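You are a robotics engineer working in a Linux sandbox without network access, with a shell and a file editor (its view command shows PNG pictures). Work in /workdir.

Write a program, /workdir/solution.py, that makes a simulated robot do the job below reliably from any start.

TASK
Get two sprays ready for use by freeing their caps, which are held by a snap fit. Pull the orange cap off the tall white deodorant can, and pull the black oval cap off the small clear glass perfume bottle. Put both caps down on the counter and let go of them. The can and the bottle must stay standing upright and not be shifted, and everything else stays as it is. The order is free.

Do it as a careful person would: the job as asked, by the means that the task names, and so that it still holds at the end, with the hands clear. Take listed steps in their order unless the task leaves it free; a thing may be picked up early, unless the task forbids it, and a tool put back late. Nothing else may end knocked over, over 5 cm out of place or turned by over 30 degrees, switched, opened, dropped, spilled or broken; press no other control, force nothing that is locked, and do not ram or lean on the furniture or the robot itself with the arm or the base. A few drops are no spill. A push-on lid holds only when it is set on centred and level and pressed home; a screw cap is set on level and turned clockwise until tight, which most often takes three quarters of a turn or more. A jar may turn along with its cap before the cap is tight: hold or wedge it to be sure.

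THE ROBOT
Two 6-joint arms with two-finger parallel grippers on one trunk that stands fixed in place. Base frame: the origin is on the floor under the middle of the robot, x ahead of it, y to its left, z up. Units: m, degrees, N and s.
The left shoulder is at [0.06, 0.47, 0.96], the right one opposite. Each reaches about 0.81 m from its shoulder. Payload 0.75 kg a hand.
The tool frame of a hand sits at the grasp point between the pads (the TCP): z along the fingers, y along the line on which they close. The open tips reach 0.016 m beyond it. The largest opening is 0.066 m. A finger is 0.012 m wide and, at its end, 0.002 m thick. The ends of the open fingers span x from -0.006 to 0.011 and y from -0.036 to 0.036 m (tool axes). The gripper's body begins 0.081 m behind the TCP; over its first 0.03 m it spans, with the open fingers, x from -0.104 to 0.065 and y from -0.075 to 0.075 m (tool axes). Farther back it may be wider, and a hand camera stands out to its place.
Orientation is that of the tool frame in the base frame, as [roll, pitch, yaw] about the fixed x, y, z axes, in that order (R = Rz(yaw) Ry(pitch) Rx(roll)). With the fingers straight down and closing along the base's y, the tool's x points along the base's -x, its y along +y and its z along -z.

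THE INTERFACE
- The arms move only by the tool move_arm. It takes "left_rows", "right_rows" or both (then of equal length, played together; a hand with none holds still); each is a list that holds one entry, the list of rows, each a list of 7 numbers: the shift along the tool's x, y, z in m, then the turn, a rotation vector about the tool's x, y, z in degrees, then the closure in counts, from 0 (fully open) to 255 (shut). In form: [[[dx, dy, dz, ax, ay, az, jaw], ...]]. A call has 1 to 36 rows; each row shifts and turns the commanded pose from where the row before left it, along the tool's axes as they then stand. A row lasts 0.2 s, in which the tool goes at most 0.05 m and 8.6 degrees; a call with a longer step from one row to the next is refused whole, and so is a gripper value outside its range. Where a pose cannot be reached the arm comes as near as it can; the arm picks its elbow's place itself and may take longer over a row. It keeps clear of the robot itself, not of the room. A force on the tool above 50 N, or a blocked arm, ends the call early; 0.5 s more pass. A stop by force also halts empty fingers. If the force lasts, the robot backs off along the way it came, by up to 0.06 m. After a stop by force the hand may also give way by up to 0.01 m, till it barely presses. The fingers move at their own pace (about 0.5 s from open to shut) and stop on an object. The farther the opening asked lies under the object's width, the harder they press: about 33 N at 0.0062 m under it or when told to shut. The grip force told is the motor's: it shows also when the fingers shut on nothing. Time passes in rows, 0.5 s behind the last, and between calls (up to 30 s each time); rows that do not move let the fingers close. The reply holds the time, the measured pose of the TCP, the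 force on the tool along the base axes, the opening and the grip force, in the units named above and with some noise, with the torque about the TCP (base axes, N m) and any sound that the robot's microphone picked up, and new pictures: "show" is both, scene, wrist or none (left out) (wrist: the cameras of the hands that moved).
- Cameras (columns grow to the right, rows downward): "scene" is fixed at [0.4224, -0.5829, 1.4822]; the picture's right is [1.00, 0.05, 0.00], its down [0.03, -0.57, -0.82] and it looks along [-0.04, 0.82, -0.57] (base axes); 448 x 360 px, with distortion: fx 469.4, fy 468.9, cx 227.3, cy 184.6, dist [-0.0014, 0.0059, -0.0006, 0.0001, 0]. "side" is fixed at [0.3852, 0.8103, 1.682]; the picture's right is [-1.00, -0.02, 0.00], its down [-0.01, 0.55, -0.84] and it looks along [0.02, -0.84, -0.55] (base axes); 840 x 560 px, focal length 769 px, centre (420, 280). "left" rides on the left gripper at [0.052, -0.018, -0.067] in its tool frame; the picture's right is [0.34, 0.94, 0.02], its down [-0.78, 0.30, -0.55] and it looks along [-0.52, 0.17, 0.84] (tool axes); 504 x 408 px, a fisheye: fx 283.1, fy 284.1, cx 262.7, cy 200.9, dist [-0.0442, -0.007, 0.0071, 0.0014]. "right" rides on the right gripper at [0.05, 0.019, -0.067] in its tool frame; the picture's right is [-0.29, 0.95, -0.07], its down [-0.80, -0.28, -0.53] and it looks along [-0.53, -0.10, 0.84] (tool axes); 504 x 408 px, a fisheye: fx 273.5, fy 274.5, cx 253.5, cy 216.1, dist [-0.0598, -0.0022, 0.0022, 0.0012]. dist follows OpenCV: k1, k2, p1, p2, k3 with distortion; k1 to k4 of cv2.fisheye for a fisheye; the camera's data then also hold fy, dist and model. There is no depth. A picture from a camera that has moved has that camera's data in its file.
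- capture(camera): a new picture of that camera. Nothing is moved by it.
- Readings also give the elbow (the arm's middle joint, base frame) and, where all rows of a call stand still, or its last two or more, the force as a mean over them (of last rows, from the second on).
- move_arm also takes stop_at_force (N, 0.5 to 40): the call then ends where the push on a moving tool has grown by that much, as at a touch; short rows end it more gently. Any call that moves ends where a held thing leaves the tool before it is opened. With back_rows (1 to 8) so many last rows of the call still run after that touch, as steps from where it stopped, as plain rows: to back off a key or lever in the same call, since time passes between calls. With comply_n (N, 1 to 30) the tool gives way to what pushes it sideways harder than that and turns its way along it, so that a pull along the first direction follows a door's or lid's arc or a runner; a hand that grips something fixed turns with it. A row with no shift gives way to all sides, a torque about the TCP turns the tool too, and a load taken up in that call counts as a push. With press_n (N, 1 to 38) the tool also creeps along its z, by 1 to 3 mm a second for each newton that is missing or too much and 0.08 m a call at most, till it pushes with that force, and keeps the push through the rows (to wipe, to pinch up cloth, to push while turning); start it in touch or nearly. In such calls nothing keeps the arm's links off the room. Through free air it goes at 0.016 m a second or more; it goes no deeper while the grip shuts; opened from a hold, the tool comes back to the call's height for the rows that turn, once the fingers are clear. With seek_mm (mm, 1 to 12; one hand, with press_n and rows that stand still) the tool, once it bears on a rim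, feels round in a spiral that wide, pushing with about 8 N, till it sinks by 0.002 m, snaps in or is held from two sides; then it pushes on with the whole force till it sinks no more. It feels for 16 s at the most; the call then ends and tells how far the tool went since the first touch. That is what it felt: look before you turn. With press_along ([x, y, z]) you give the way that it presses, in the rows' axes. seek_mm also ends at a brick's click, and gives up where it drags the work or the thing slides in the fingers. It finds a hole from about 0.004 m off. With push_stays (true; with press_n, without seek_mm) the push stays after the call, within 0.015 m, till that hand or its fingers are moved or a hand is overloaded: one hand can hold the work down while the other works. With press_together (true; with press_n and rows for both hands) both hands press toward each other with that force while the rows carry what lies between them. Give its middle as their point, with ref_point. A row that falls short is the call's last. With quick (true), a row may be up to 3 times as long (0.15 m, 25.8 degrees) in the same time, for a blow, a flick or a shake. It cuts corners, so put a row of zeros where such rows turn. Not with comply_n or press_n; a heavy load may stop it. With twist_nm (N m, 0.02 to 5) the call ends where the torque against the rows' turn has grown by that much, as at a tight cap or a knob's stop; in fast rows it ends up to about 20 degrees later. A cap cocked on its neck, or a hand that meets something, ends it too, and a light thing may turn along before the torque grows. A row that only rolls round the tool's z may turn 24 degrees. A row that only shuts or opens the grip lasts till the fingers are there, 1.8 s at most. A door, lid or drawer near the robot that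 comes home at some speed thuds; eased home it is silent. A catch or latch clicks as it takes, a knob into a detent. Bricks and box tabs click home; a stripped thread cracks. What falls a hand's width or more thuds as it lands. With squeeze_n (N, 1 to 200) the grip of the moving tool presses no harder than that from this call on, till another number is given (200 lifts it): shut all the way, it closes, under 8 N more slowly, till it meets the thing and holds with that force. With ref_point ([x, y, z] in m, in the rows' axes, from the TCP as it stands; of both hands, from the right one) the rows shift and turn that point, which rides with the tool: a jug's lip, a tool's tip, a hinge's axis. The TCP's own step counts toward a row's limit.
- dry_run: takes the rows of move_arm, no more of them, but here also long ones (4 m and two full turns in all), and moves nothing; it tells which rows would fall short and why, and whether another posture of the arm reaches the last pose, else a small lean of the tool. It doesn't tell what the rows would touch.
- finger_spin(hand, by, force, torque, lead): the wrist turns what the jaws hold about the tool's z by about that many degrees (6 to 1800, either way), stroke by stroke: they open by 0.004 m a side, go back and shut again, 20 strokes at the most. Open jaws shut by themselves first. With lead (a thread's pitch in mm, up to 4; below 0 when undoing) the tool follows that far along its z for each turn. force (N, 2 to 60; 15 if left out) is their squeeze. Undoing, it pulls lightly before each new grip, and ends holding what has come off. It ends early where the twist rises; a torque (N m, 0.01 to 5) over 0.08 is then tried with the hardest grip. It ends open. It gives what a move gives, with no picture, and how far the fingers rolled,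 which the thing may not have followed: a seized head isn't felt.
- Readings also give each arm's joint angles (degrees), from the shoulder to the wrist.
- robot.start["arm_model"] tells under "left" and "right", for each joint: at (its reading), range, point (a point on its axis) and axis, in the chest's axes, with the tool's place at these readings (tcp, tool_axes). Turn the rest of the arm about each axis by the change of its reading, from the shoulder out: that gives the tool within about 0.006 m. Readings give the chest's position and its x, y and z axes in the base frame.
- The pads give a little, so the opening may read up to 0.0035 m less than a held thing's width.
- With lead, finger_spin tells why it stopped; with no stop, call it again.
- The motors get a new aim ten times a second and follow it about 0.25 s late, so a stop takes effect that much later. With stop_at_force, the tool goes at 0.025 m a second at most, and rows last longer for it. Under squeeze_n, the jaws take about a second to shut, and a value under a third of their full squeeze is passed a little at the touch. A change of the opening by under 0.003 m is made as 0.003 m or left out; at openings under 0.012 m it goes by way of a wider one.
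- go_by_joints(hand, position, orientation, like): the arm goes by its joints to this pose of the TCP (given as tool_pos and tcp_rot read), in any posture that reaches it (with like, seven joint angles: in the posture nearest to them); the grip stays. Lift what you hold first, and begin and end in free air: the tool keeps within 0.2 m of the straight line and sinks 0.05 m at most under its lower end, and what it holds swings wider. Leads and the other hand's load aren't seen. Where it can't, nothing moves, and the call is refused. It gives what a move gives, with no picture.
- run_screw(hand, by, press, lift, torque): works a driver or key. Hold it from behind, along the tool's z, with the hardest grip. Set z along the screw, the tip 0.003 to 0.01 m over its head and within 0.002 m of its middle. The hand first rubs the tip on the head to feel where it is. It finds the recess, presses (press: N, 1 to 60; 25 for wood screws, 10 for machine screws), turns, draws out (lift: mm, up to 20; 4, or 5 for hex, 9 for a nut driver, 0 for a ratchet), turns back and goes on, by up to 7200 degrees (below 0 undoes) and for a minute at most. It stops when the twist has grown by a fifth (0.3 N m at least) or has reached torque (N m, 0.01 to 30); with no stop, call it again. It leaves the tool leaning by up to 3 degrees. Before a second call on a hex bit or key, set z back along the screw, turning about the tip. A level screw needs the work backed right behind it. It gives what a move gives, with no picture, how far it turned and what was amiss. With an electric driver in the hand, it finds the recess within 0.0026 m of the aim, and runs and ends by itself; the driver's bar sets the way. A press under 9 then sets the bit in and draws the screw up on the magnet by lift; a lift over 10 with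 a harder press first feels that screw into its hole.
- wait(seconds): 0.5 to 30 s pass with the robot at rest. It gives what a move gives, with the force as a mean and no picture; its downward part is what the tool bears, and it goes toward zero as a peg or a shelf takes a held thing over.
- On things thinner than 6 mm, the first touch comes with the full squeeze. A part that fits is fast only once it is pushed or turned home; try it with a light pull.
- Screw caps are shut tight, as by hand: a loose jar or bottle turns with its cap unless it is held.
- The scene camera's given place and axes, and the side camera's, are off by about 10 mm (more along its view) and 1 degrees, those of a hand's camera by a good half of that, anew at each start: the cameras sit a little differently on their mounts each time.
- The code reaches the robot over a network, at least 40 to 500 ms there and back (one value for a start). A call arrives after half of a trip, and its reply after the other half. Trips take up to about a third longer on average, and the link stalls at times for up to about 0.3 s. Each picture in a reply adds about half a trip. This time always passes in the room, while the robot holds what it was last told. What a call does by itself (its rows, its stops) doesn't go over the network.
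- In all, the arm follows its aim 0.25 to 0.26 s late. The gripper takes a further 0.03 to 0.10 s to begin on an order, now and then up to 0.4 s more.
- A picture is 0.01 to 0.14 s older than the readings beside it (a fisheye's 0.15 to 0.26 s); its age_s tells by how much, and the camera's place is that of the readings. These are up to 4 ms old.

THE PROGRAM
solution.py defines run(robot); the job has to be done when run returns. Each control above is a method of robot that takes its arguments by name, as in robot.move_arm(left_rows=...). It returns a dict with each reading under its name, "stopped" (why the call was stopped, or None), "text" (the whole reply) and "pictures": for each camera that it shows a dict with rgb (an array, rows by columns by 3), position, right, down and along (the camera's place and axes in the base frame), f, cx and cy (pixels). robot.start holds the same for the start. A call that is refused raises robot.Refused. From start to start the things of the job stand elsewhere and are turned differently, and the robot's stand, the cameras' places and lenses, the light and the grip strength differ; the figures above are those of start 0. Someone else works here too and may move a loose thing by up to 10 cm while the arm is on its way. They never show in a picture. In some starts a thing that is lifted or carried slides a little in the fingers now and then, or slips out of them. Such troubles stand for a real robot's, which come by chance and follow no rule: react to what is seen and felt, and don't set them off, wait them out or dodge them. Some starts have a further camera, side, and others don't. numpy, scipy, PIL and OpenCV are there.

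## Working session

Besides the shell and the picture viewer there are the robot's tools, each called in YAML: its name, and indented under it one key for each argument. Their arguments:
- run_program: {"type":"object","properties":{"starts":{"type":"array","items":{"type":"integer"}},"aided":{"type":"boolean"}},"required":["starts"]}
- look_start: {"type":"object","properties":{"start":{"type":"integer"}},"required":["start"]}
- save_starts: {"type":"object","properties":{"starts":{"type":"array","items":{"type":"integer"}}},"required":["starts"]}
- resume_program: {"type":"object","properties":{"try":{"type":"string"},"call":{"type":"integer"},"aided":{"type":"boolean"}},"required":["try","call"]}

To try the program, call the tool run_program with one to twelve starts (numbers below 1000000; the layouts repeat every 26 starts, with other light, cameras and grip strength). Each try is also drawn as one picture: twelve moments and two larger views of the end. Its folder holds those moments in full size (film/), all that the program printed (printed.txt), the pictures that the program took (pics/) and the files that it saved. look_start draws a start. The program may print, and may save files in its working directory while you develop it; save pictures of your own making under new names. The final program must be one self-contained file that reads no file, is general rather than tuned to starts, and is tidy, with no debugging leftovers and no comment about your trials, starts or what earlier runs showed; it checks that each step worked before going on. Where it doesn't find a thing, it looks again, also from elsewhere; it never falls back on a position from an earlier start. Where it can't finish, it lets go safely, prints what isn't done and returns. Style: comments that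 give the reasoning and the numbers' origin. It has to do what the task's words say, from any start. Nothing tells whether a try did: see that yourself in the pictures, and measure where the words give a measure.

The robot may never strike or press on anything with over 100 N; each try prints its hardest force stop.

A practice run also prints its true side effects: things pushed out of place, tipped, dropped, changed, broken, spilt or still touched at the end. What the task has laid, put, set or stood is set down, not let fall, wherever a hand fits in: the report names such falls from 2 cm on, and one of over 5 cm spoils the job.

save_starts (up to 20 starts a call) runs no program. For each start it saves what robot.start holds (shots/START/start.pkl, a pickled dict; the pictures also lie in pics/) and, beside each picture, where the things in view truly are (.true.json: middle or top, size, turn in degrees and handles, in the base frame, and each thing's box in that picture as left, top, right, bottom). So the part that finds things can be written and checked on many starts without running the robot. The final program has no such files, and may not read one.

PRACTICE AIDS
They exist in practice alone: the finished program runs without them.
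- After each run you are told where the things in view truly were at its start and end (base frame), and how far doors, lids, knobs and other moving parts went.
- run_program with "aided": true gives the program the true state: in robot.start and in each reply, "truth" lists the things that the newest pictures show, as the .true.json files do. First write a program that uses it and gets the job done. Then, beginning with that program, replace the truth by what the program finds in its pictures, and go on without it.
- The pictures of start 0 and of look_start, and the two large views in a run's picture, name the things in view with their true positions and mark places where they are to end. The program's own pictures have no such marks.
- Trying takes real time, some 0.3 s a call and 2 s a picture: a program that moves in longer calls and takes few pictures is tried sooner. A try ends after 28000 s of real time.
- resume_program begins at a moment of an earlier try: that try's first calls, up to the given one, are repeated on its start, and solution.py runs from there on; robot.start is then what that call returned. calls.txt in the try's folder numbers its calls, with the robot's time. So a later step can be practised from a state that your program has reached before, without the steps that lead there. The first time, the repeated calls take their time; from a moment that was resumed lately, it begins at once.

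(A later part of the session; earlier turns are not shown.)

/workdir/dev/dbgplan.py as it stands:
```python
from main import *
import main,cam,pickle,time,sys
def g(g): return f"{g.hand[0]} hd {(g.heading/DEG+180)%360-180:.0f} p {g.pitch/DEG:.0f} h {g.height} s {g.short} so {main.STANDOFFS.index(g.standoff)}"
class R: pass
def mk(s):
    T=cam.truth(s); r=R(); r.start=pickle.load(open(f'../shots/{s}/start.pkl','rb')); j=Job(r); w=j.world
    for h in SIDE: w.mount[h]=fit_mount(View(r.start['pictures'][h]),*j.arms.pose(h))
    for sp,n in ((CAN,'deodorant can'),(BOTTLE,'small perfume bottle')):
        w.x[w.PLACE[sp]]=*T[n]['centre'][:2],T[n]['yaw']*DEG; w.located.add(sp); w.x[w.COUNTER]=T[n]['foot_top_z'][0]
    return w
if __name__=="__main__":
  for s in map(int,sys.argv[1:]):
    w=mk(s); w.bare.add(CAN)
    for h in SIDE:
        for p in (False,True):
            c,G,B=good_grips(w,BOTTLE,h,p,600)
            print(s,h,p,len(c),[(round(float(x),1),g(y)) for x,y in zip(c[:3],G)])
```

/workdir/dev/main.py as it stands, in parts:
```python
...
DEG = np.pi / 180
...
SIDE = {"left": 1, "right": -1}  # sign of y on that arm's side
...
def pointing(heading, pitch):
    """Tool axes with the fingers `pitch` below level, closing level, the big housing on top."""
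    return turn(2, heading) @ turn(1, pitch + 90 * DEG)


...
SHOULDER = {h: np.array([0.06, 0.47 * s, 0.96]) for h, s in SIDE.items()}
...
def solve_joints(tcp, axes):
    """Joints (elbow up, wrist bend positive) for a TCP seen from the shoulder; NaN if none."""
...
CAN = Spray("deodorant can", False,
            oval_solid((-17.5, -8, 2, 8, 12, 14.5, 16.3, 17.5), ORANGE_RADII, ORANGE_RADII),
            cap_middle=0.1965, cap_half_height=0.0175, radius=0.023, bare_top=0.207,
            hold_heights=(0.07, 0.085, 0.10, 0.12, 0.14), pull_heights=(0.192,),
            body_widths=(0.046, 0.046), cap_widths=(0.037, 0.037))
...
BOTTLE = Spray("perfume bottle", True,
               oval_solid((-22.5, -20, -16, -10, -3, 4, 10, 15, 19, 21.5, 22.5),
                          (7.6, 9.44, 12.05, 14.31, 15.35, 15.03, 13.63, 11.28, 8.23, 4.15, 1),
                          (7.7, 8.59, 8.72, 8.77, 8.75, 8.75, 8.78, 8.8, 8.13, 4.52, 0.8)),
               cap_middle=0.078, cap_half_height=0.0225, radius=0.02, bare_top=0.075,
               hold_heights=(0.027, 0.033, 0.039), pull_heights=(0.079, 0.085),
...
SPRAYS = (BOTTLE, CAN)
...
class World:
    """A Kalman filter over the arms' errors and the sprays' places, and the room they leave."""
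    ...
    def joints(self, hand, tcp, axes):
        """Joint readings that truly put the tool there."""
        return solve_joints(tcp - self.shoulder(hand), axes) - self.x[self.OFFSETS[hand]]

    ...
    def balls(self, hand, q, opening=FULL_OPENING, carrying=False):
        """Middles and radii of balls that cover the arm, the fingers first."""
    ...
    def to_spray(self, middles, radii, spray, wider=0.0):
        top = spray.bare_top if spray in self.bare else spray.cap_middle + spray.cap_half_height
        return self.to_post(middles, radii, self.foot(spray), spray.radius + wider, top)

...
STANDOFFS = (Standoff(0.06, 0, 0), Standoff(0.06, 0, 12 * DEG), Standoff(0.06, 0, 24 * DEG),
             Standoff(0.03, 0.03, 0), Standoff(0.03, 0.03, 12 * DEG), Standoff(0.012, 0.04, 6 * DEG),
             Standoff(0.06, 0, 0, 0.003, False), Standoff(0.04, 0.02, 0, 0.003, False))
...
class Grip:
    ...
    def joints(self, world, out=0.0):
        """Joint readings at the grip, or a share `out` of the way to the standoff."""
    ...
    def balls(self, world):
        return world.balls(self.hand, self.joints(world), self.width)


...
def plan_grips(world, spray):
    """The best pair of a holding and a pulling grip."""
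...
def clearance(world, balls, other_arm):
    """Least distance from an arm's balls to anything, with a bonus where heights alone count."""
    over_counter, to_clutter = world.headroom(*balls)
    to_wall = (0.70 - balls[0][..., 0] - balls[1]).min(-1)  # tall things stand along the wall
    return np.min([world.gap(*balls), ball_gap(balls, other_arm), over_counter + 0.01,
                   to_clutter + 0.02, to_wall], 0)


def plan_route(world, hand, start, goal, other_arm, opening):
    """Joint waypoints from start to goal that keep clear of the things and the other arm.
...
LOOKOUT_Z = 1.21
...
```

```bash
cd /workdir; cut -c1-220 runs/045_start2096/dbg.txt | grep -v "    cap" | head -120
```

```text
#12 survey [('perfume bottle', array([ 521.8, -195.2,  866.9]), 95), ('deodorant can', array([397.4, 108.5, 866.9]), 0)] mount [0.98, 0.98] off [-0.1 -0.1 -0.4 -0.3 -2.2  0.6  0.5  0.1 -0.2 -1.8 -1.8 -1.6] [ 0.4 -0.3 -0.
plan perfume bottle hold right head 0 pitch 34 h 0.033 short 0.0 so 0 w 23.0 | pull left head -145 pitch 8 h 0.085 short 0.014 so 0 w 22.4 gaps 39 36 13 1s
#16 sight FAILED deodorant can ['left', 'right']
#34 opening right 0.037 0.0371
#35 slid right [ 0.   0.7 -1.6]
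#35 settle right 0.53 [ 0.   0.7 -1.6] [-0.2 -0.   0.1] q [  13.2   36.    85.3   65.1   67.1 -111.5] [-16.8, -4.5, 3.0]
#37 took right head 0 pitch 34 h 0.033 short 0.0 so 0 w 23.0 0.0214 27.3 []
#38 opening left 0.0369 0.0371
#40 sight FAILED deodorant can ['left']
#41 opening left 0.0369 0.0371
#42 slid left [ 0.9  1.1 -1.5]
#43 settle left 0.28 [-0.2 -0.1 -0.8] [-0.1 -0.  -0.1] q [-57.5  68.3  28.1  76.2  10.7 -77.9] [-2.8, 6.6, 12.1]
#46 took left head -143 pitch 8 h 0.085 short 0.014 so 0 w 22.9 0.0216 25.6 []
   !! 48 heard: pop
PULLED perf left r 0.80 pitch 8 ff 12 pop grip 27.4 open 0.0214 0.0169 holder drift [ 0.  -0.5 -0.2]
    pull 47 l [ 0.   0.  -0.3] F[  2.  -8. -19.] 0.0214 r [0.1 0.  0.1] F[-8. -3.  8.] 0.0214
    pull 48 l [ 0.  -1.  21.6] F[  3.  -6. -14.] 0.0169 r [ 0.  -0.5 -0.2] F[-5. -2.  9.] 0.0214
    pull 49 l [ 0.2 -1.  22.3] F[ 1. -3. -8.] 0.0169 r [ 0.  -0.5 -0.2] F[-5. -2.  8.] 0.0214
#57 opening left 0.0219 0.022
#58 opening left 0.0419 0.0419
#59 put [ 440.  -135.   905.1] [974.5 991.2 916.9 909.2 906.4 902.4 900.2 900.1 900.1 900.1] []
#63 opening right 0.037 0.0374
loose perfume bottle 2 True [ 450.6 -160.4  875. ]
loose perfume bottle 6 True [ 449.6 -159.9  874.8]
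#74 survey [('perfume bottle', array([ 518.1, -195.7,  865.7]), 93), ('deodorant can', array([397.4, 107. , 865.7]), 0)] mount [0.98, 0.98] off [-0.1  0.1 -0.4 -0.4 -2.6  1.1  0.3  0.2  0.1 -1.5 -1.9 -1.1] [ 0.2  1.1 -1.
plan deodorant can hold left head -127 pitch 18 h 0.07 short 0.006 so 0 w 46.0 | pull right head 58 pitch 48 h 0.192 short 0.009 so 0 w 37.0 gaps 44 56 61 6s
#89 opening left 0.06 0.0599
#90 slid left [ 0.6  1.3 -1.2]
#90 settle left 0.46 [ 0.6  1.3 -1.2] [ 0.4 -0.1 -0.4] q [-24.7  42.2  75.8 -66.1  97.3 120. ] [4.4, -0.2, 4.7]
#92 took left head -130 pitch 18 h 0.07 short 0.006 so 0 w 46.0 0.0446 26.4 []
#93 opening right 0.051 0.0515
#94 opening right 0.051 0.0515
#95 slid right [ 1.6  0.9 -2.6]
#96 settle right 0.33 [0.5 0.9 0.2] [ 0.1 -0.1  0.3] q [59.6 39.4 38.5  0.4 61.5  2.7] [-1.2, -3.6, -9.7]
   !! 99 heard: pop
#99 took right head 58 pitch 48 h 0.192 short 0.009 so 0 w 37.0 0.0362 27.4 []
PULLED deod right r 0.67 pitch 48 ff 12  grip 26.7 open 0.0362 0.036 holder drift [0. 0. 0.]
    pull 100 l [0. 0. 0.] F[-1. -1.  7.] 0.0446 r [1.  0.9 6.9] F[ -3.  -5. -10.] 0.0362
    pull 101 l [0. 0. 0.] F[-3. -1.  7.] 0.0446 r [ 1.1  0.7 13.1] F[-1. -2. -8.] 0.036
    pull 102 l [0. 0. 0.] F[-1. -1.  8.] 0.0446 r [ 0.7  1.4 13.2] F[-4. -4. -4.] 0.036
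#104 opening right 0.051 0.0509
#109 opening left 0.06 0.0596
#120 survey [('perfume bottle', array([ 518.9, -195.2,  865.7]), 93), ('deodorant can', array([398.5, 108. , 865.7]), 0)] mount [0.98, 0.98] off [-0.   0.1 -0.3 -0.4 -2.6  1.   0.3  0.5 -0.2 -1.6 -1.8 -1.2] [ 0.5  0.2 -1
plan deodorant can hold left head -127 pitch 18 h 0.07 short 0.006 so 0 w 46.0 | pull right head 58 pitch 48 h 0.192 short 0.009 so 0 w 37.0 gaps 44 56 61 6s
#135 opening left 0.06 0.0596
#136 slid left [ 1.1  0.6 -1.2]
#136 settle left 0.47 [ 1.1  0.6 -1.2] [ 0.2  0.1 -0.1] q [-24.5  41.9  76.3 -66.5  97.  120. ] [3.9, 0.1, 4.8]
#138 took left head -130 pitch 18 h 0.07 short 0.006 so 0 w 46.0 0.0446 27.0 []
#139 opening right 0.051 0.0509
#140 opening right 0.051 0.0509
#141 slid right [ 0.6  0.2 -0.5]
#141 settle right 0.42 [ 0.6  0.2 -0.5] [ 0.  -0.   0.1] q [59.7 40.4 34.8  0.3 64.3  3.1] [-16.8, -28.5, -12.5]
#144 took right head 58 pitch 48 h 0.2 short 0.009 so 0 w 37.0 0.0355 27.0 []
PULLED deod right r 0.67 pitch 48 ff 9  grip 26.5 open 0.0355 0.0355 holder drift [-0.2 -0.1 -0.1]
    pull 145 l [-0.3 -0.1 -0.1] F[-7.  1.  7.] 0.0446 r [0.9 0.6 4.9] F[ 1.  1. -7.] 0.0355
    pull 146 l [-0.2 -0.1 -0.1] F[-7.  2.  9.] 0.0446 r [0.9 1.3 3.8] F[16. 29. 14.] 0.0355
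   !! 148 heard: thud, thud, thud
#148 opening right 0.051 0.0515
#153 opening left 0.06 0.0598
#184 survey [('perfume bottle', array([ 519.2, -195. ,  865.8]), 93), ('deodorant can', array([398.7, 108. , 865.8]), 0)] mount [0.98, 0.98] off [-0.   0.1 -0.4 -0.4 -2.6  1.   0.3  0.5 -0.3 -1.7 -2.1 -1.2] [ 0.7 -0.  -2
plan deodorant can hold left head -127 pitch 18 h 0.07 short 0.006 so 0 w 46.0 | pull right head 58 pitch 44 h 0.192 short 0.009 so 0 w 37.0 gaps 44 57 61 5s
#187 sight FAILED deodorant can ['right']
#216 survey [('perfume bottle', array([ 519.3, -195. ,  865.7]), 93), ('deodorant can', array([398.8, 108. , 865.7]), 0)] mount [0.98, 0.98] off [ 0.   0.1 -0.4 -0.4 -2.6  1.   0.3  0.6 -0.2 -1.7 -2.1 -1.2] [ 0.7 -0.1 -2
plan deodorant can hold left head -127 pitch 18 h 0.07 short 0.006 so 0 w 46.0 | pull right head 58 pitch 44 h 0.192 short 0.009 so 0 w 37.0 gaps 44 57 61 5s
#219 sight FAILED deodorant can ['right']
#248 survey [('perfume bottle', array([ 519.4, -195. ,  865.4]), 93), ('deodorant can', array([399.1, 108.1, 865.4]), 0)] mount [0.98, 0.98] off [ 0.   0.1 -0.4 -0.4 -2.6  1.   0.2  0.6 -0.1 -1.7 -2.3 -1.3] [ 0.8 -0.1 -2
plan deodorant can hold left head -127 pitch 18 h 0.07 short 0.006 so 0 w 46.0 | pull right head 58 pitch 44 h 0.192 short 0.009 so 0 w 37.0 gaps 44 57 61 5s
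#251 sight FAILED deodorant can ['right']
#280 survey [('perfume bottle', array([ 519.4, -195.1,  865.3]), 93), ('deodorant can', array([399.1, 108.2, 865.3]), 0)] mount [0.98, 0.98] off [ 0.1  0.1 -0.3 -0.5 -2.6  1.   0.2  0.6  0.  -1.8 -2.4 -1.3] [ 0.9 -0.1 -2
max force read (36, 146) cpu 68
```

View /workdir/runs/045_start2096/film.png

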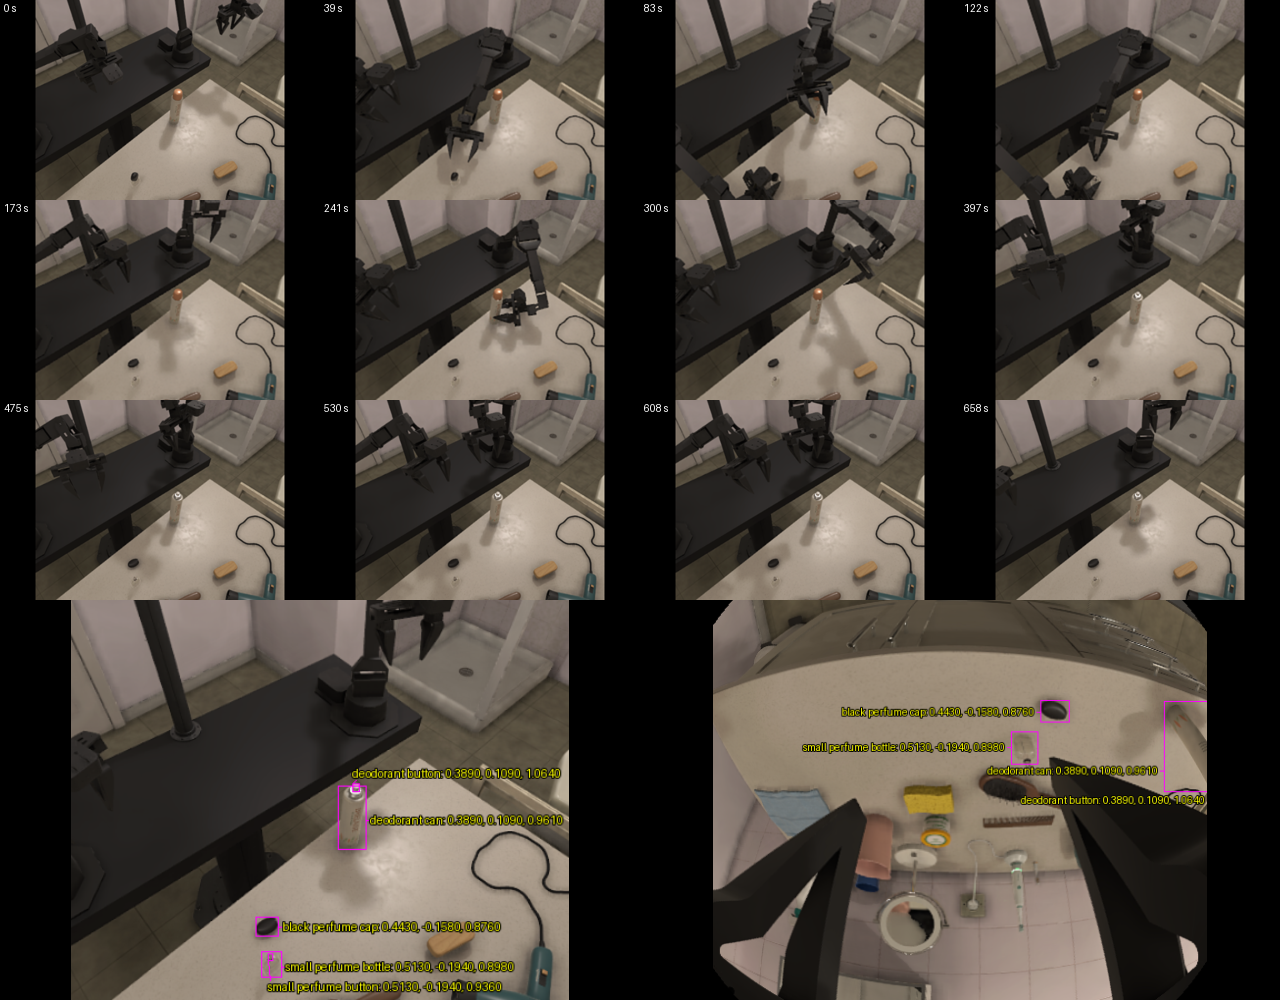

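```bash
cd /workdir; cut -c1-220 runs/045_start2098/dbg.txt | head -90
```

```text
    cap perf right match 0.98 seen [513.3 -88.3 937.7] 74 ok -> [509.9 -83.1 858.9] 76
    cap perf left match 0.98 seen [502.4 -83.1 948.2] 78 ok -> [506.4 -85.1 864.5] 77
    cap perf right match 0.97 seen [521.6 -83.1 935.8] 71 ok -> [507.7 -85.4 863.4] 76
    cap perf left match 0.62 seen [ 509. -120.  922.] 104 ok -> [507.3 -85.1 863.9] 76
    cap deod left match 0.84 seen [ 495.   -20.1 1062.8] 0 ok -> [496.5 -19.5 864.1] 0
    cap deod right match 0.73 seen [ 500.3  -21.7 1061. ] 0 ok -> [495.7 -18.8 864.9] 0
#12 survey [('perfume bottle', array([506.7, -85.2, 864.9]), 76), ('deodorant can', array([495.7, -18.8, 864.9]), 0)] mount [1.0, 1.0] off [-0.2  0.1  0.2  1.6  0.2 -1.2  0.2  0.   0.2 -1.6  1.1 -2.1] [-0.   0.4 -0.8  0.
plan perfume bottle hold right head 0 pitch 26 h 0.039 short 0.01 so 0 w 23.0 | pull left head -85 pitch 28 h 0.085 short 0.014 so 6 w 29.9 gaps 34 5 4 2s
#14 opening left 0.0359 0.0359
    cap perf left match 0.96 seen [501.4 -84.3 946.5] 78 ok -> [505.  -85.  865.8] 76
    cap perf right match 0.97 seen [512.1 -79.8 936.4] 72 ok -> [505.3 -84.8 865.6] 75
    cap deod left match 0.84 seen [ 493.2  -19.  1062.2] 0 ok -> [494.7 -18.4 865.6] 0
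    cap perf left match 0.93 seen [502.8 -84.4 944.3] 76 ok -> [504.5 -84.3 866.1] 75
    cap perf right match 0.96 seen [511.7 -79.  936. ] 72 ok -> [504.7 -84.1 866. ] 75
#20 sight FAILED deodorant can ['left', 'right']
    cap perf left match 0.95 seen [503.4 -83.9 944.1] 79 ok -> [503.9 -83.9 866.1] 75
    cap perf left match 0.89 seen [503.8 -83.6 944.1] 80 ok -> [503.8 -83.7 866.1] 76
    cap perf right match 0.86 seen [498.8 -88.2 946.4] 64 ok -> [500.3 -86.5 867.7] 75
    cap deod right match 0.86 seen [ 490.8  -10.9 1067.1] 0 ok -> [490.3 -19.8 867.5] 0
    cap perf right match 0.90 seen [499.5 -87.6 946.9] 72 ok -> [500.  -86.6 868.1] 75
    cap deod right match 0.82 seen [ 490.8  -11.6 1069.7] 0 ok -> [489.6 -20.  868.1] 0
    cap perf right match 0.87 seen [499.3 -85.8 947.7] 77 ok -> [499.8 -86.5 868.5] 75
    cap perf right match 0.83 seen [500.5 -84.3 947.8] 61 ok -> [500.  -86.2 868.5] 75
#38 opening right 0.037 0.037
#39 slid right [ 0.5  1.2 -0.4]
#39 settle right 0.41 [ 0.5  1.2 -0.4] [ 0.   0.1 -0.1] q [  26.9   31.    97.3   94.2   39.4 -117.3] [-13.2, -7.6, 2.9]
#41 took right head 0 pitch 26 h 0.039 short 0.01 so 0 w 23.0 0.0217 23.5 []
#42 opening left 0.0359 0.0359
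    cap deod left match 0.77 seen [ 496.   -21.3 1065.2] 0 ok -> [490.  -20.  868.5] 0
#45 opening left 0.0359 0.0359
#46 slid left [ 0.6 -0.7  3.7]
#49 settle left 0.97 [ 0.6 -0.1  2.9] [-0.6 -0.4  0.3] q [-63.9  59.5  31.5  57.1  59.8 -73.3] [0.6, -2.2, 8.3]
#52 took left head -83 pitch 28 h 0.085 short 0.014 so 6 w 29.9 0.026 22.4 []
   !! 53 stopped in row 4 (left hand): the held thing left the tool; the commanded pose is now the measured one
PULLED perf left r 0.70 pitch 28 ff 9  grip 18.1 open 0.0 0.0 holder drift [ 2.6 -2.8  0.1]
    pull 53 l [-2.8 -2.6  4.6] F[-4.  7. -0.] 0.0 r [ 2.9 -2.6  0.4] F[7. 3. 0.] 0.0217
    pull 54 l [-3.9 -2.2  3.5] F[  8. -14.  -4.] 0.0 r [ 2.6 -2.8  0.1] F[-3. -0.  2.] 0.0217
#56 opening left 0.0359 0.0355
#62 opening right 0.037 0.0365
    cap perf right match 0.98 seen [508.4 -90.6 939.5] 72 ok -> [502.8 -91.2 868.4] 72
    cap perf left match 0.97 seen [503.7 -88.6 949.5] 77 ok -> [504.3 -90.8 868.5] 73
    cap perf right match 0.97 seen [511.7 -85.1 936.2] 70 ok -> [504.7 -91.  868.4] 72
    cap deod left match 0.89 seen [ 491.   -20.6 1064.6] 0 ok -> [489.7 -20.5 868.4] 0
    cap deod right match 0.68 seen [ 489.3  -20.4 1063.1] 0 ok -> [489.4 -20.3 868.4] 0
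#74 survey [('perfume bottle', array([504.8, -91.1, 868.4]), 72), ('deodorant can', array([489.4, -20.3, 868.4]), 0)] mount [1.0, 1.0] off [-0.5 -0.1 -0.   1.3  0.5 -1.1  0.7  0.1 -0.4 -1.7  2.  -1.4] [-0.1  0.7 -0.4  0.
plan deodorant can hold left head -101 pitch 18 h 0.07 short 0.006 so 0 w 46.0 | pull right head 45 pitch 48 h 0.192 short 0.009 so 0 w 37.0 gaps 36 57 51 4s
    cap deod right match 0.81 seen [ 488.9  -20.8 1065.5] 0 ok -> [489.4 -20.4 868.4] 0
    cap deod right match 0.86 seen [ 489.5  -20.8 1065. ] 0 ok -> [489.6 -20.6 868.4] 0
    cap perf right match 0.97 seen [508.7 -89.9 942.4] 72 ok -> [505.4 -91.5 868.4] 72
    cap deod left match 0.92 seen [ 491.9  -19.1 1066.5] 0 ok -> [490.  -20.1 868.6] 0
    cap deod left match 0.91 seen [ 490.6  -19.9 1065.2] 0 ok -> [490.3 -20.1 868.4] 0
    cap deod left match 0.91 seen [ 490.3  -19.3 1063.6] 0 ok -> [490.  -20.  868.3] 0
#89 opening left 0.06 0.06
#90 slid left [ 0.7 -0.2  0.6]
#90 settle left 0.79 [ 0.7 -0.2  0.6] [-0.2  0.1 -0.3] q [-31.5  54.4  51.7 -78.2  68.1 102. ] [-19.7, 13.6, 3.5]
#92 took left head -104 pitch 18 h 0.07 short 0.006 so 0 w 46.0 0.0445 22.3 []
#93 opening right 0.051 0.0505
#94 opening right 0.051 0.0505
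#95 slid right [ 0.6 -0.3 -2. ]
#100 settle right 1.39 [0.1 0.7 2.1] [ 0.5 -0.  -0.1] q [46.1 25.7 61.9  0.3 48.4  4.1] [-7.0, -7.1, -2.3]
#103 took right head 45 pitch 48 h 0.192 short 0.009 so 0 w 37.0 0.0359 21.9 []
   !! 106 heard: pop
PULLED deod right r 0.64 pitch 48 ff 15 pop grip 21.8 open 0.0359 0.0357 holder drift [ 1.4  1.  -0.5]
    pull 104 l [0.7 0.9 0.4] F[-16.   9.   8.] 0.0445 r [0.2 0.  0.6] F[-10.  -9. -15.] 0.0359
    pull 105 l [0.8 0.5 1. ] F[14. -8.  9.] 0.0445 r [0.4 0.3 1.6] F[ 3.  4. -9.] 0.0357
    pull 106 l [ 1.5  1.  -0.5] F[ 20. -10.  11.] 0.0446 r [ 0.6 -0.3 23.8] F[ 1.  1. -6.] 0.0357
    pull 107 l [ 1.4  1.  -0.5] F[-14.   8.   8.] 0.0446 r [ 1.3 -0.2 24.5] F[ 1.  1. -2.] 0.0357
#118 opening right 0.0407 0.0409
#119 opening right 0.0607 0.06
#120 put [ 455.  -195.   890.9] [907.3 904.6 901.8 898.9 894.9 892.5 892.1 891.9 888.2 888.1] []
#124 opening left 0.06 0.0606
loose deodorant can 2 True [ 461.3 -190.2  877.3]
loose deodorant can 6 True [ 460.6 -189.4  877.3]
    cap perf left match 0.96 seen [502.6 -88.5 948.5] 76 ok -> [504.5 -90.1 868.3] 73
    cap perf right match 0.96 seen [513.  -85.5 937.3] 70 ok -> [506.  -91.4 868.2] 72
    cap perf right match 0.95 seen [509.  -90.8 941. ] 71 ok -> [505.4 -91.3 868.2] 72
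#135 survey [('perfume bottle', array([505.4, -91.3, 868.2]), 72), ('deodorant can', array([490.1, -20.1, 868.2]), 0)] mount [1.0, 1.0] off [-0.6 -0.1  0.   1.4  0.6 -1.3  0.7  0.1 -0.4 -1.8  2.  -1.6] [-0.6  0.3 -0.2  0
    cap perf left match 0.98 seen [502.7 -89.7 949.1] 76 ok -> [505.1 -91.7 868.2] 73
    cap perf right match 0.97 seen [509.6 -90.3 940.7] 71 ok -> [505.  -91.1 868.2] 72
    cap perf right match 0.97 seen [512.2 -86.9 938.4] 70 ok -> [505.6 -91.6 868.2] 71
    cap perf left match 0.67 seen [ 511.  -105.3  937. ] 125 ok -> [505.5 -91.6 868.2] 71
#145 survey [('perfume bottle', array([505.5, -91.6, 868.2]), 71), ('deodorant can', array([490.2, -20.1, 868.2]), 0)] mount [1.0, 1.0] off [-0.6 -0.2  0.   1.4  0.5 -1.4  0.7  0.1 -0.4 -1.8  2.  -1.6] [-0.6  0.4 -0.3  0
    cap perf right match 0.98 seen [510.8 -90.5 940. ] 73 ok -> [505.8 -91.  868.1] 72
    cap perf left match 0.97 seen [502.5 -89.2 949.5] 75 ok -> [505.5 -91.2 868.1] 73
    cap perf right match 0.96 seen [511.8 -87.1 938.8] 69 ok -> [505.9 -91.5 868.1] 72
#155 survey [('perfume bottle', array([505.9, -91.5, 868.1]), 72), ('deodorant can', array([490.2, -20. , 868.1]), 0)] mount [1.0, 1.0] off [-0.6 -0.2  0.   1.4  0.5 -1.4  0.7  0.1 -0.4 -1.8  2.  -1.6] [-0.5  0.5 -0.4  0
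    cap perf right match 0.97 seen [510.1 -90.6 941.3] 73 ok -> [506.2 -91.  868.1] 72
    cap perf left match 0.97 seen [503.1 -88.7 949.8] 75 ok -> [506.1 -91.1 868.1] 73
    cap perf right match 0.96 seen [512.4 -86.2 938.6] 70 ok -> [506.5 -91.2 868.1] 72
    cap perf left match 0.68 seen [ 511.4 -104.7  937.9] 132 ok -> [506.4 -91.3 868.1] 72
```

```bash
cd /workdir; cut -c1-220 runs/045_start2093/dbg.txt | grep -v "    cap" | head -90
```

```text
#12 survey [('perfume bottle', array([ 460.4, -172.7,  850.9]), 101), ('deodorant can', array([387.5, -22.5, 850.9]), 0)] mount [0.97, 0.98] off [-0.2 -0.2 -0.1 -0.1 -0.3  0.9 -0.4  0.1  0.3 -1.1  1.   2.1] [-0.6  0.3 -0
plan perfume bottle hold right head 0 pitch 34 h 0.033 short 0.004 so 0 w 23.0 | pull left head 173 pitch 4 h 0.085 short 0.0 so 5 w 17.8 gaps 42 7 10 2s
#22 survey [('perfume bottle', array([ 460.2, -173.6,  850.6]), 101), ('deodorant can', array([387.4, -23.3, 850.6]), 0)] mount [0.97, 0.98] off [-0.2 -0.2 -0.  -0.1 -0.3  1.2 -0.4  0.1  0.4 -1.3  1.   2.2] [-0.6  0.   0
plan deodorant can hold right head -21 pitch 18 h 0.07 short 0.006 so 0 w 46.0 | pull left head -58 pitch 64 h 0.192 short 0.009 so 0 w 37.0 gaps 44 58 23 5s
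#37 opening right 0.06 0.0601
#38 slid right [-0.2  0.2 -0.9]
#38 settle right 0.29 [-0.2  0.2 -0.9] [-0.1  0.   0.2] q [ 74.8  48.2  67.1 -70.2  85.4 113.2] [0.2, 3.9, 5.0]
#40 took right head -21 pitch 18 h 0.07 short 0.006 so 0 w 46.0 0.0445 30.0 []
#41 opening left 0.051 0.051
#42 opening left 0.051 0.051
#43 slid left [ 0.4  0.1 -1.2]
#43 settle left 0.83 [ 0.4  0.1 -1.2] [0.1 0.1 0.1] q [-56.2  31.2  50.4  -0.3  73.3   0. ] [1.7, -1.5, 6.3]
#46 took left head -58 pitch 64 h 0.192 short 0.009 so 0 w 37.0 0.0367 28.7 []
   !! 53 heard: pop
PULLED deod left r 0.60 pitch 64 ff 27 pop grip 26.8 open 0.0367 0.0361 holder drift [ 1.2 -0.6 -0.1]
    pull 47 l [-0.3 -0.2  0. ] F[ -3.   6. -12.] 0.0367 r [0. 0. 0.] F[ 0. -3.  8.] 0.0445
    pull 48 l [-0.5  0.   0.1] F[-10.  16. -22.] 0.0367 r [-0.1  0.2  0.1] F[-0. -3.  8.] 0.0445
    pull 49 l [-0.4  0.   0.2] F[ -2.   3. -16.] 0.0367 r [-0.2  0.2  0. ] F[ 2.  8. 10.] 0.0445
    pull 50 l [-0.5 -0.8  0.7] F[ -3.   5. -20.] 0.0364 r [ 0.4 -0.1  0. ] F[ 4. 12. 12.] 0.0445
    pull 51 l [-1.5 -1.5  1.1] F[ -5.   8. -25.] 0.0364 r [ 0.5 -0.3  0.1] F[ 3.  8. 14.] 0.0445
    pull 52 l [-2.4 -2.5  1.5] F[  5.  -6. -17.] 0.0364 r [ 1.2 -0.4  0. ] F[ 0. -7. 14.] 0.0445
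    pull 53 l [ 1.6  0.2 40. ] F[ 2. -4. -4.] 0.0361 r [ 1.2 -0.4 -0.3] F[ 4.  6. 16.] 0.0445
    pull 54 l [ 1.6  0.3 38.7] F[ 10. -17.   9.] 0.0361 r [ 1.2 -0.6 -0.1] F[-0. -7.  8.] 0.0445
#63 opening left 0.0411 0.0411
#64 opening left 0.0611 0.0611
#65 put [500.   90.  875.4] [1090.8  890.5  882.6  879.9  876.   874.   872.6  872.6  872.6  872.6] []
#69 opening right 0.06 0.0603
loose deodorant can 2 True [504.4  89.4 860.7]
loose deodorant can 6 True [504.8  89.7 860.8]
#80 survey [('perfume bottle', array([ 457.8, -174.2,  851.8]), 99), ('deodorant can', array([385.5, -23.6, 851.8]), 0)] mount [0.97, 0.98] off [-0.  -0.3 -0.  -0.4 -0.5  1.5 -0.2 -0.   0.5 -1.4  1.2  2.6] [-0.3 -0.4 -0.
plan perfume bottle hold right head 0 pitch 36 h 0.027 short 0.004 so 0 w 23.0 | pull left head 174 pitch 12 h 0.085 short 0.004 so 5 w 17.7 gaps 40 7 13 3s
#90 survey [('perfume bottle', array([ 458.2, -174.3,  851.7]), 100), ('deodorant can', array([385.7, -23.5, 851.7]), 0)] mount [0.97, 0.98] off [-0.  -0.3 -0.  -0.4 -0.5  1.5 -0.2 -0.   0.5 -1.4  1.2  2.6] [-0.3 -0.5 -0
plan perfume bottle hold right head 0 pitch 36 h 0.027 short 0.004 so 0 w 23.0 | pull left head 174 pitch 12 h 0.085 short 0.004 so 5 w 17.7 gaps 40 7 13 2s
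#100 survey [('perfume bottle', array([ 458.4, -174.9,  851.6]), 99), ('deodorant can', array([385.6, -23.6, 851.6]), 0)] mount [0.97, 0.98] off [-0.  -0.3 -0.  -0.4 -0.5  1.5 -0.2 -0.   0.5 -1.4  1.2  2.6] [-0.3 -0.5 -0
plan perfume bottle hold right head 0 pitch 34 h 0.033 short 0.004 so 0 w 23.0 | pull left head 172 pitch 12 h 0.085 short 0.0 so 5 w 17.9 gaps 42 13 9 2s
#118 opening right 0.037 0.0369
#119 slid right [-0.6  0.9  0.3]
#119 settle right 0.41 [-0.6  0.9  0.3] [ 0.1 -0.2  0.2] q [  17.3   30.2   98.7   68.5   61.  -123.7] [-12.0, -5.4, 4.3]
#121 took right head 0 pitch 34 h 0.033 short 0.004 so 0 w 23.0 0.0216 30.1 []
#122 opening left 0.0316 0.032
#125 opening right 0.037 0.0367
#136 survey [('perfume bottle', array([ 456.1, -173.6,  853. ]), 101), ('deodorant can', array([383.2, -23.7, 853. ]), 0)] mount [0.97, 0.98] off [-0.3 -0.3 -0.3 -0.3 -0.1  1.4  0.  -0.1  0.4 -1.4  1.6  2.8] [-0.4 -1.3 -
plan perfume bottle hold right head 0 pitch 36 h 0.027 short 0.007 so 0 w 23.0 | pull left head 170 pitch 16 h 0.085 short 0.0 so 5 w 18.0 gaps 43 13 11 3s
#154 opening right 0.037 0.0367
#155 slid right [-0.9  0.8  1. ]
#155 settle right 0.71 [-0.9  0.8  1. ] [ 0.1 -0.1  0. ] q [  17.5   30.    98.6   66.6   59.8 -122.3] [-9.6, -5.3, 4.6]
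#157 took right head 0 pitch 36 h 0.027 short 0.007 so 0 w 23.0 0.0216 29.3 []
#158 opening left 0.0317 0.032
#159 opening left 0.0317 0.032
#160 slid left [ 3.7  3.6 -5.3]
#164 settle left 0.26 [ 0.1 -0.1 -0.8] [-0.1  0.   0.2] q [-48.9  65.9  31.3 -72.5  39.3  79.1] [15.4, -17.6, -7.9]
#167 took left head 174 pitch 16 h 0.085 short 0.0 so 5 w 17.7 0.0159 27.8 []
   !! 173 heard: pop
   !! 174 stops so far: 1, the hardest at 50 N | stopped in row 2 (left hand): the force on the tool passed its limit at 50 N (the readings are from after the stop); the commanded pose is now the measured one
PULLED perf left r 0.76 pitch 16 ff 24 pop grip 27.5 open 0.0159 0.0161 holder drift [ 0.  -1.9  0.2]
    pull 168 l [0.1 0.  0. ] F[ 16. -18.  -4.] 0.0159 r [0. 0. 0.] F[9. 2. 8.] 0.0216
    pull 169 l [ 0.1 -0.1  0. ] F[ 10. -11.  -6.] 0.0159 r [0. 0. 0.] F[8. 2. 8.] 0.0216
    pull 170 l [ 0.  -0.1  0. ] F[  9. -10.  -8.] 0.0159 r [0.1 0.  0. ] F[ 6.  1. 10.] 0.0216
    pull 171 l [ 0.  -0.1  0. ] F[ -6.   6. -10.] 0.0159 r [ 0.   0.  -0.1] F[ 6.  1. 11.] 0.0216
    pull 172 l [ 0.  -0.3  0.4] F[-11.  10. -11.] 0.0161 r [ 0.1 -0.1  0.3] F[12.  2. 14.] 0.0216
    pull 173 l [ 1.1 -3.2 16.1] F[ 29. -29. -19.] 0.0161 r [-0.1 -1.6 -0.2] F[ 2. -1. 15.] 0.0216
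    pull 174 l [ 1.6 -3.1 16.6] F[-14.  15.   2.] 0.0161 r [ 0.  -1.9  0.2] F[-4. -1. -0.] 0.0216
   !! 175 stops so far: 1, the hardest at 50 N
   !! 176 stops so far: 1, the hardest at 50 N
   !! 177 stops so far: 1, the hardest at 50 N
   !! 178 stops so far: 1, the hardest at 50 N
   !! 179 stops so far: 1, the hardest at 50 N
   !! 180 stops so far: 1, the hardest at 50 N
   !! 181 stops so far: 1, the hardest at 50 N
   !! 182 stops so far: 1, the hardest at 50 N
   !! 183 stops so far: 1, the hardest at 50 N
   !! 184 stops so far: 1, the hardest at 50 N
   !! 185 stops so far: 1, the hardest at 50 N
   !! 186 stops so far: 1, the hardest at 50 N
   !! 187 stops so far: 1, the hardest at 50 N
   !! 188 stops so far: 1, the hardest at 50 N
#188 opening left 0.0211 0.0211
   !! 189 stops so far: 1, the hardest at 50 N
#189 opening left 0.0411 0.0411
   !! 190 stops so far: 1, the hardest at 50 N
#190 put [530.  195.  884.1] [903.3 900.  897.6 893.7 890.5 888.  884.7 883.1 883.1 883.1] []
   !! 191 stops so far: 1, the hardest at 50 N
   !! 192 stops so far: 1, the hardest at 50 N
   !! 193 stops so far: 1, the hardest at 50 N
   !! 194 stops so far: 1, the hardest at 50 N
   !! 195 stops so far: 1, the hardest at 50 N
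#195 opening right 0.037 0.0367
   !! 196 stops so far: 1, the hardest at 50 N
   !! 197 stops so far: 1, the hardest at 50 N
   !! 198 stops so far: 1, the hardest at 50 N
```

```bash
cd /workdir/dev; cat testplan.py; cat rndplan.py; cat testput.py; nproc
```

```text
from main import *
import cam,pickle,time,sys
def g(g): return f"{g.hand[0]} hd {(g.heading/DEG+180)%360-180:.0f} p {g.pitch/DEG:.0f} h {g.height} s {g.short} so {STANDOFFS.index(g.standoff)}"
class R: pass
for s in map(int,sys.argv[1:]) if sys.argv[1:] else range(26):
    T=cam.truth(s); r=R(); r.start=pickle.load(open(f'../shots/{s}/start.pkl','rb')); j=Job(r); w=j.world
    for h in SIDE: w.mount[h]=fit_mount(View(r.start['pictures'][h]),*j.arms.pose(h))
    for sp,n in ((CAN,'deodorant can'),(BOTTLE,'small perfume bottle')):
        w.x[w.PLACE[sp]]=*T[n]['centre'][:2],T[n]['yaw']*DEG; w.located.add(sp); w.x[w.COUNTER]=T[n]['foot_top_z'][0]
    o=[]
    for sp in SPRAYS:
        t=time.time()
        try:
            a,b=plan_grips(w,sp); A,B=(w.balls(k.hand,k.joints(w),k.width) for k in (a,b))
            o.append(f"{g(a)} / {g(b)} gaps {w.gap(*A,sp)*1e3:.0f} {w.gap(*B,sp)*1e3:.0f} {ball_gap(A,B)*1e3:.0f} {time.time()-t:.0f}s")
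        except Setback as e: o.append(str(e))
        w.bare.add(sp)
    print(s,' || '.join(o),flush=True)
from dbgplan import *
w=mk(0); rng=np.random.default_rng(int(sys.argv[1])); n=0; t=time.time()
while n<int(sys.argv[2]):
    b=np.r_[rng.uniform(.42,.53),np.clip(rng.normal(-.147,.047),-.24,-.05),rng.normal(92,10)*DEG]; c=np.r_[rng.uniform(.345,.56),rng.normal(.075,.08),0]
    if norm(b[:2]-c[:2])<.065: continue
    n+=1; w.x[w.PLACE[BOTTLE]]=b; w.x[w.PLACE[CAN]]=c; w.bare=set()
    for sp in SPRAYS:
        far=max(norm((w.foot(sp)-SHOULDER[h])[:2]) for h in SIDE)
        if sp is CAN and far<.79 and norm(b[:2]-c[:2])>.1: continue
        try:
            a,p=plan_grips(w,sp); A,B=(w.balls(k.hand,k.joints(w),k.width) for k in (a,p))
            if max(a.short,p.short)>.01 or not(a.standoff.wide_open and p.standoff.wide_open): print('tight',sp.name[:4],(b*1e3)[:2].round(),(c*1e3)[:2].round(),g(a),'/',g(p))
        except Setback: print('FAIL',sp.name[:4],(b*1e3)[:2].round(),round(b[2]/DEG),(c*1e3)[:2].round(),round(far,3),flush=True)
        w.bare.add(sp)
print(n,time.time()-t)
from dbgplan import *
for s in map(int,sys.argv[1:]):
    w=mk(s); T=cam.truth(s); o=[]
    cells=grid(w.MAP_X,w.MAP_Y).reshape(len(w.MAP_X),-1,2); plain=(cells[...,0]>.31)&(cells[...,0]<.58)
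    w.free,w.to_clutter=(w.CELL*cv2.distanceTransform(np.uint8(m),cv2.DIST_L2,5) for m in (plain,plain|(cells[...,0]<.4)))
    for sp in SPRAYS:
        try:
            a,b=plan_grips(w,sp); b=refine(w,b,a); a=refine(w,a,b); t=time.time()
            look={h:solve_joints(np.array([.33,.27*SIDE[h],LOOKOUT_Z])-SHOULDER[h],pointing(-35*SIDE[h]*DEG,62*DEG)) for h in SIDE}
            for G,oth in ((b,w.balls(a.hand,look[a.hand])),(a,w.balls(b.hand,look[b.hand])),(b,a.balls(w))):
                plan_route(w,G.hand,look[G.hand],G.joints(w,1),oth,G.opening(True))
            w.bare.add(sp); t=time.time()
            spot,axes,high=plan_put_down(w,b.hand,raised(b.joints(w),LIFT),a.balls(w),b.width,list(landings(b))); w.laid[sp]=spot
            o.append(f"{g(b)} -> {((spot-w.foot(sp))*1e3).round()} p {np.degrees(np.arcsin(-axes[2,2])):.0f} {time.time()-t:.0f}s")
        except Setback as e: o.append(str(e))
    print(s,' || '.join(o),flush=True)
2
```

View /workdir/runs/045_start2093/film.png

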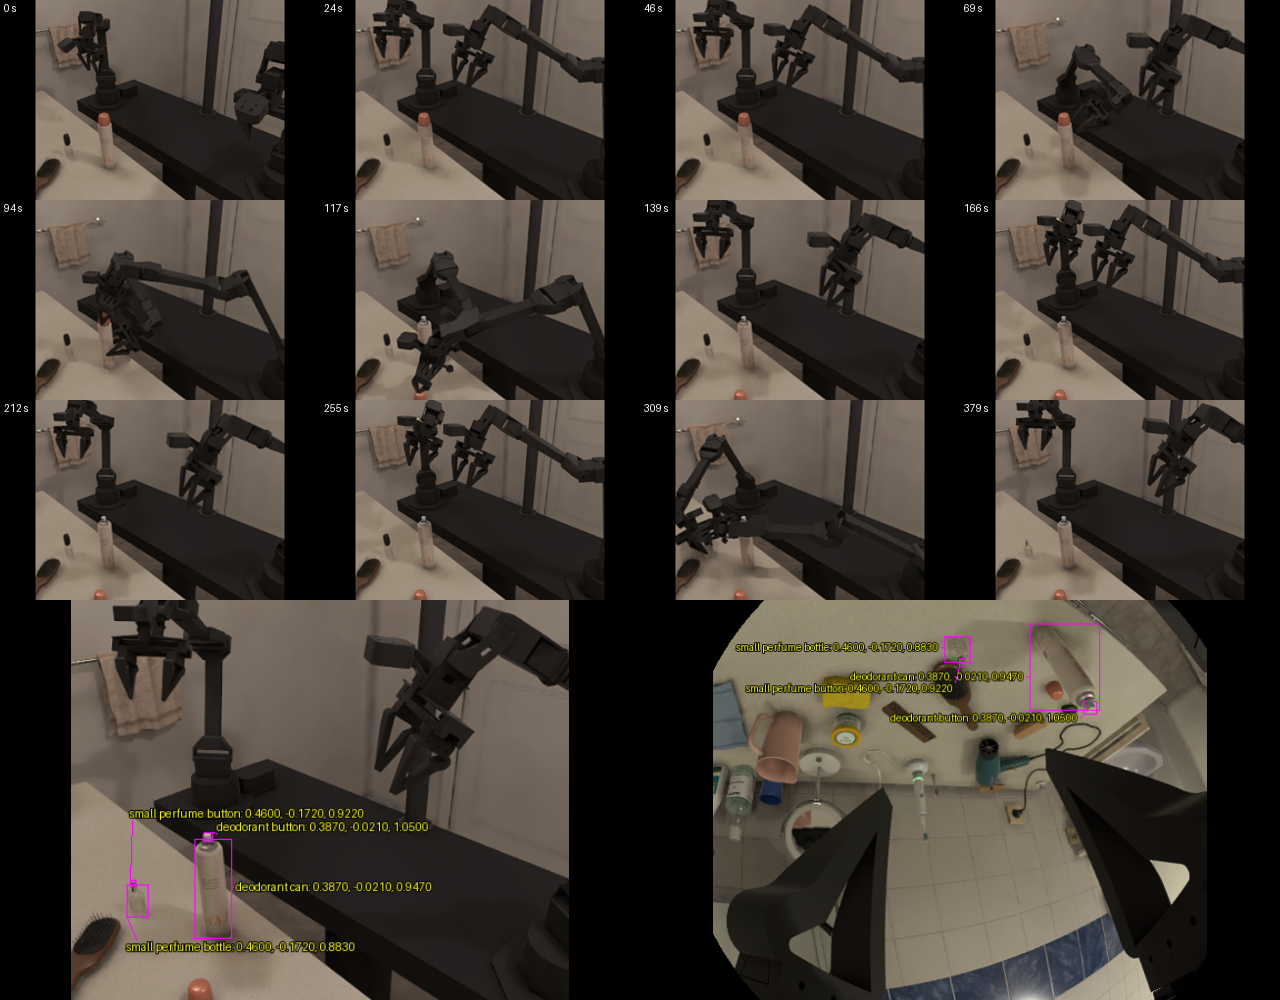

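```bash
cd /workdir/dev; cat dbgplan.py; cat > st.py <<'E'
from main import *
import pickle,time,sys
np.set_printoptions(precision=1, suppress=True, linewidth=200)
def g(g): return f"{g.hand[0]} hd {(g.heading/DEG+180)%360-180:.0f} p {g.pitch/DEG:.0f} h {g.height} s {g.short} so {STANDOFFS.index(g.standoff)}"
def load(f):
    d=pickle.load(open('/workdir/runs/'+f,'rb')); w=World(); sp=lambda o: BOTTLE if o else CAN
    w.x,w.covariance,w.mount,w.free,w.to_clutter=d['x'],d['P'],d['mount'],d['free'].astype('f4'),d['cl'].astype('f4')
    w.located=set(SPRAYS); w.bare=set(map(sp,d['bare'])); return w
look={h:solve_joints(np.array([.33,.27*SIDE[h],LOOKOUT_Z])-SHOULDER[h],pointing(-35*SIDE[h]*DEG,62*DEG)) for h in SIDE}
E
cat > t1.py <<'E'
from st import *
w=load('045_start2093/state80.pkl')
a,b=plan_grips(w,BOTTLE); print(g(a),g(b))
q=b.joints(w,1); print(q/DEG, b.joints(w)/DEG)
oth=w.balls('right',look['right'])
def rep(q):
    m,r=w.balls('left',q); d=w.to_spray(m,r,CAN); e=w.to_spray(m,r,BOTTLE); return f"{clearance(w,(m,r),oth)*1e3:.0f} can {d.min()*1e3:.0f}@{d.argmin()} bot {e.min()*1e3:.0f}@{e.argmin()}"
print(rep(q), len(w.balls('left',q)[1]))
for rise in range(0,30,2): print(rise, rep(q-np.eye(6)[1]*rise*DEG), '|', rep(q-np.eye(6)[1]*rise*DEG+np.eye(6)[0]*3*DEG))
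E
python3 t1.py
```

```text
from main import *
import main,cam,pickle,time,sys
def g(g): return f"{g.hand[0]} hd {(g.heading/DEG+180)%360-180:.0f} p {g.pitch/DEG:.0f} h {g.height} s {g.short} so {main.STANDOFFS.index(g.standoff)}"
class R: pass
def mk(s):
    T=cam.truth(s); r=R(); r.start=pickle.load(open(f'../shots/{s}/start.pkl','rb')); j=Job(r); w=j.world
    for h in SIDE: w.mount[h]=fit_mount(View(r.start['pictures'][h]),*j.arms.pose(h))
    for sp,n in ((CAN,'deodorant can'),(BOTTLE,'small perfume bottle')):
        w.x[w.PLACE[sp]]=*T[n]['centre'][:2],T[n]['yaw']*DEG; w.located.add(sp); w.x[w.COUNTER]=T[n]['foot_top_z'][0]
    return w
if __name__=="__main__":
  for s in map(int,sys.argv[1:]):
    w=mk(s); w.bare.add(CAN)
    for h in SIDE:
        for p in (False,True):
            c,G,B=good_grips(w,BOTTLE,h,p,600)
            print(s,h,p,len(c),[(round(float(x),1),g(y)) for x,y in zip(c[:3],G)])
r hd 0 p 36 h 0.027 s 0.004 so 0 l hd 174 p 12 h 0.085 s 0.004 so 5
[-48.7  58.1  36.7 -66.3  39.7  72.9] [-49.1  63.8  37.8 -84.6  37.   91.3]
6 can 6@22 bot 23@0 42
0 6 can 6@22 bot 23@0 | 2 can 2@22 bot 19@9
2 4 can 4@22 bot 47@9 | 0 can 0@22 bot 44@9
4 2 can 2@22 bot 70@11 | -3 can -3@22 bot 69@11
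6 2 can 2@22 bot 93@30 | -3 can -3@22 bot 93@11
8 16 can 16@22 bot 110@30 | 13 can 13@22 bot 118@11
10 25 can 25@30 bot 129@30 | 33 can 33@22 bot 139@30
12 29 can 29@30 bot 149@30 | 39 can 39@30 bot 158@30
14 43 can 43@30 bot 170@30 | 50 can 50@30 bot 178@30
16 61 can 61@30 bot 191@30 | 66 can 66@30 bot 198@30
18 81 can 81@30 bot 213@30 | 84 can 84@30 bot 219@30
20 101 can 101@30 bot 236@30 | 104 can 104@30 bot 241@30
22 122 can 122@30 bot 258@30 | 124 can 124@30 bot 263@30
24 129 can 143@30 bot 281@30 | 144 can 144@30 bot 285@30
26 134 can 164@30 bot 303@30 | 157 can 164@30 bot 307@30
28 136 can 185@30 bot 326@30 | 157 can 185@30 bot 329@30
```

```bash
cd /workdir/dev; cat >> t1.py <<'E'
print()
for rise in range(0,12,1): print(rise, *[rep(q-np.eye(6)[1]*rise*DEG+np.eye(6)[0]*s*DEG)+' |' for s in (-1,-2,-4,-6)])
for out in (1,.7,.5,.3,0): print(out, rep(b.joints(w,out)))
try: print(np.array(plan_route(w,'left',look['left'],q,oth,.066))/DEG)
except Setback as e: print(e)
E
python3 t1.py | tail -20
```

```text
28 136 can 185@30 bot 326@30 | 157 can 185@30 bot 329@30

0 -2 can -2@27 bot 18@2 | -12 can -12@27 bot 17@2 | -29 can -29@27 bot 15@6 | -34 can -34@27 bot 16@6 |
1 -3 can -3@27 bot 31@2 | -12 can -12@27 bot 30@4 | -30 can -30@27 bot 28@6 | -34 can -34@27 bot 28@6 |
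2 -2 can -2@27 bot 44@2 | -12 can -12@27 bot 43@4 | -26 can -26@27 bot 41@6 | -26 can -26@27 bot 41@6 |
3 -1 can -1@26 bot 57@2 | -7 can -7@27 bot 56@4 | -16 can -16@27 bot 54@6 | -16 can -16@27 bot 54@6 |
4 -1 can -1@26 bot 70@2 | -6 can -6@26 bot 69@4 | -10 can -10@26 bot 67@6 | -5 can -5@27 bot 67@6 |
5 2 can 2@26 bot 83@2 | -3 can -3@26 bot 82@4 | -6 can -6@26 bot 79@6 | -2 can -2@26 bot 80@6 |
6 7 can 7@26 bot 91@30 | 4 can 4@26 bot 90@30 | 1 can 1@26 bot 91@30 | 5 can 5@26 bot 92@8 |
7 12 can 12@22 bot 99@30 | 12 can 12@26 bot 98@30 | 10 can 10@26 bot 99@30 | 13 can 13@26 bot 105@30 |
8 19 can 19@22 bot 108@30 | 21 can 21@26 bot 107@30 | 20 can 20@26 bot 108@30 | 22 can 22@26 bot 113@30 |
9 26 can 26@30 bot 117@30 | 27 can 27@30 bot 116@30 | 30 can 30@26 bot 117@30 | 31 can 31@26 bot 122@30 |
10 24 can 24@30 bot 127@30 | 26 can 26@30 bot 126@30 | 34 can 34@30 bot 127@30 | 41 can 41@26 bot 132@30 |
11 25 can 25@30 bot 137@30 | 27 can 27@30 bot 136@30 | 34 can 34@30 bot 137@30 | 47 can 47@30 bot 141@30 |
1 6 can 6@22 bot 23@0
0.7 8 can 8@27 bot 12@9
0.5 7 can 7@27 bot 8@9
0.3 7 can 7@27 bot 8@0
0 7 can 7@27 bot 9@9
the left arm has no clear way
```

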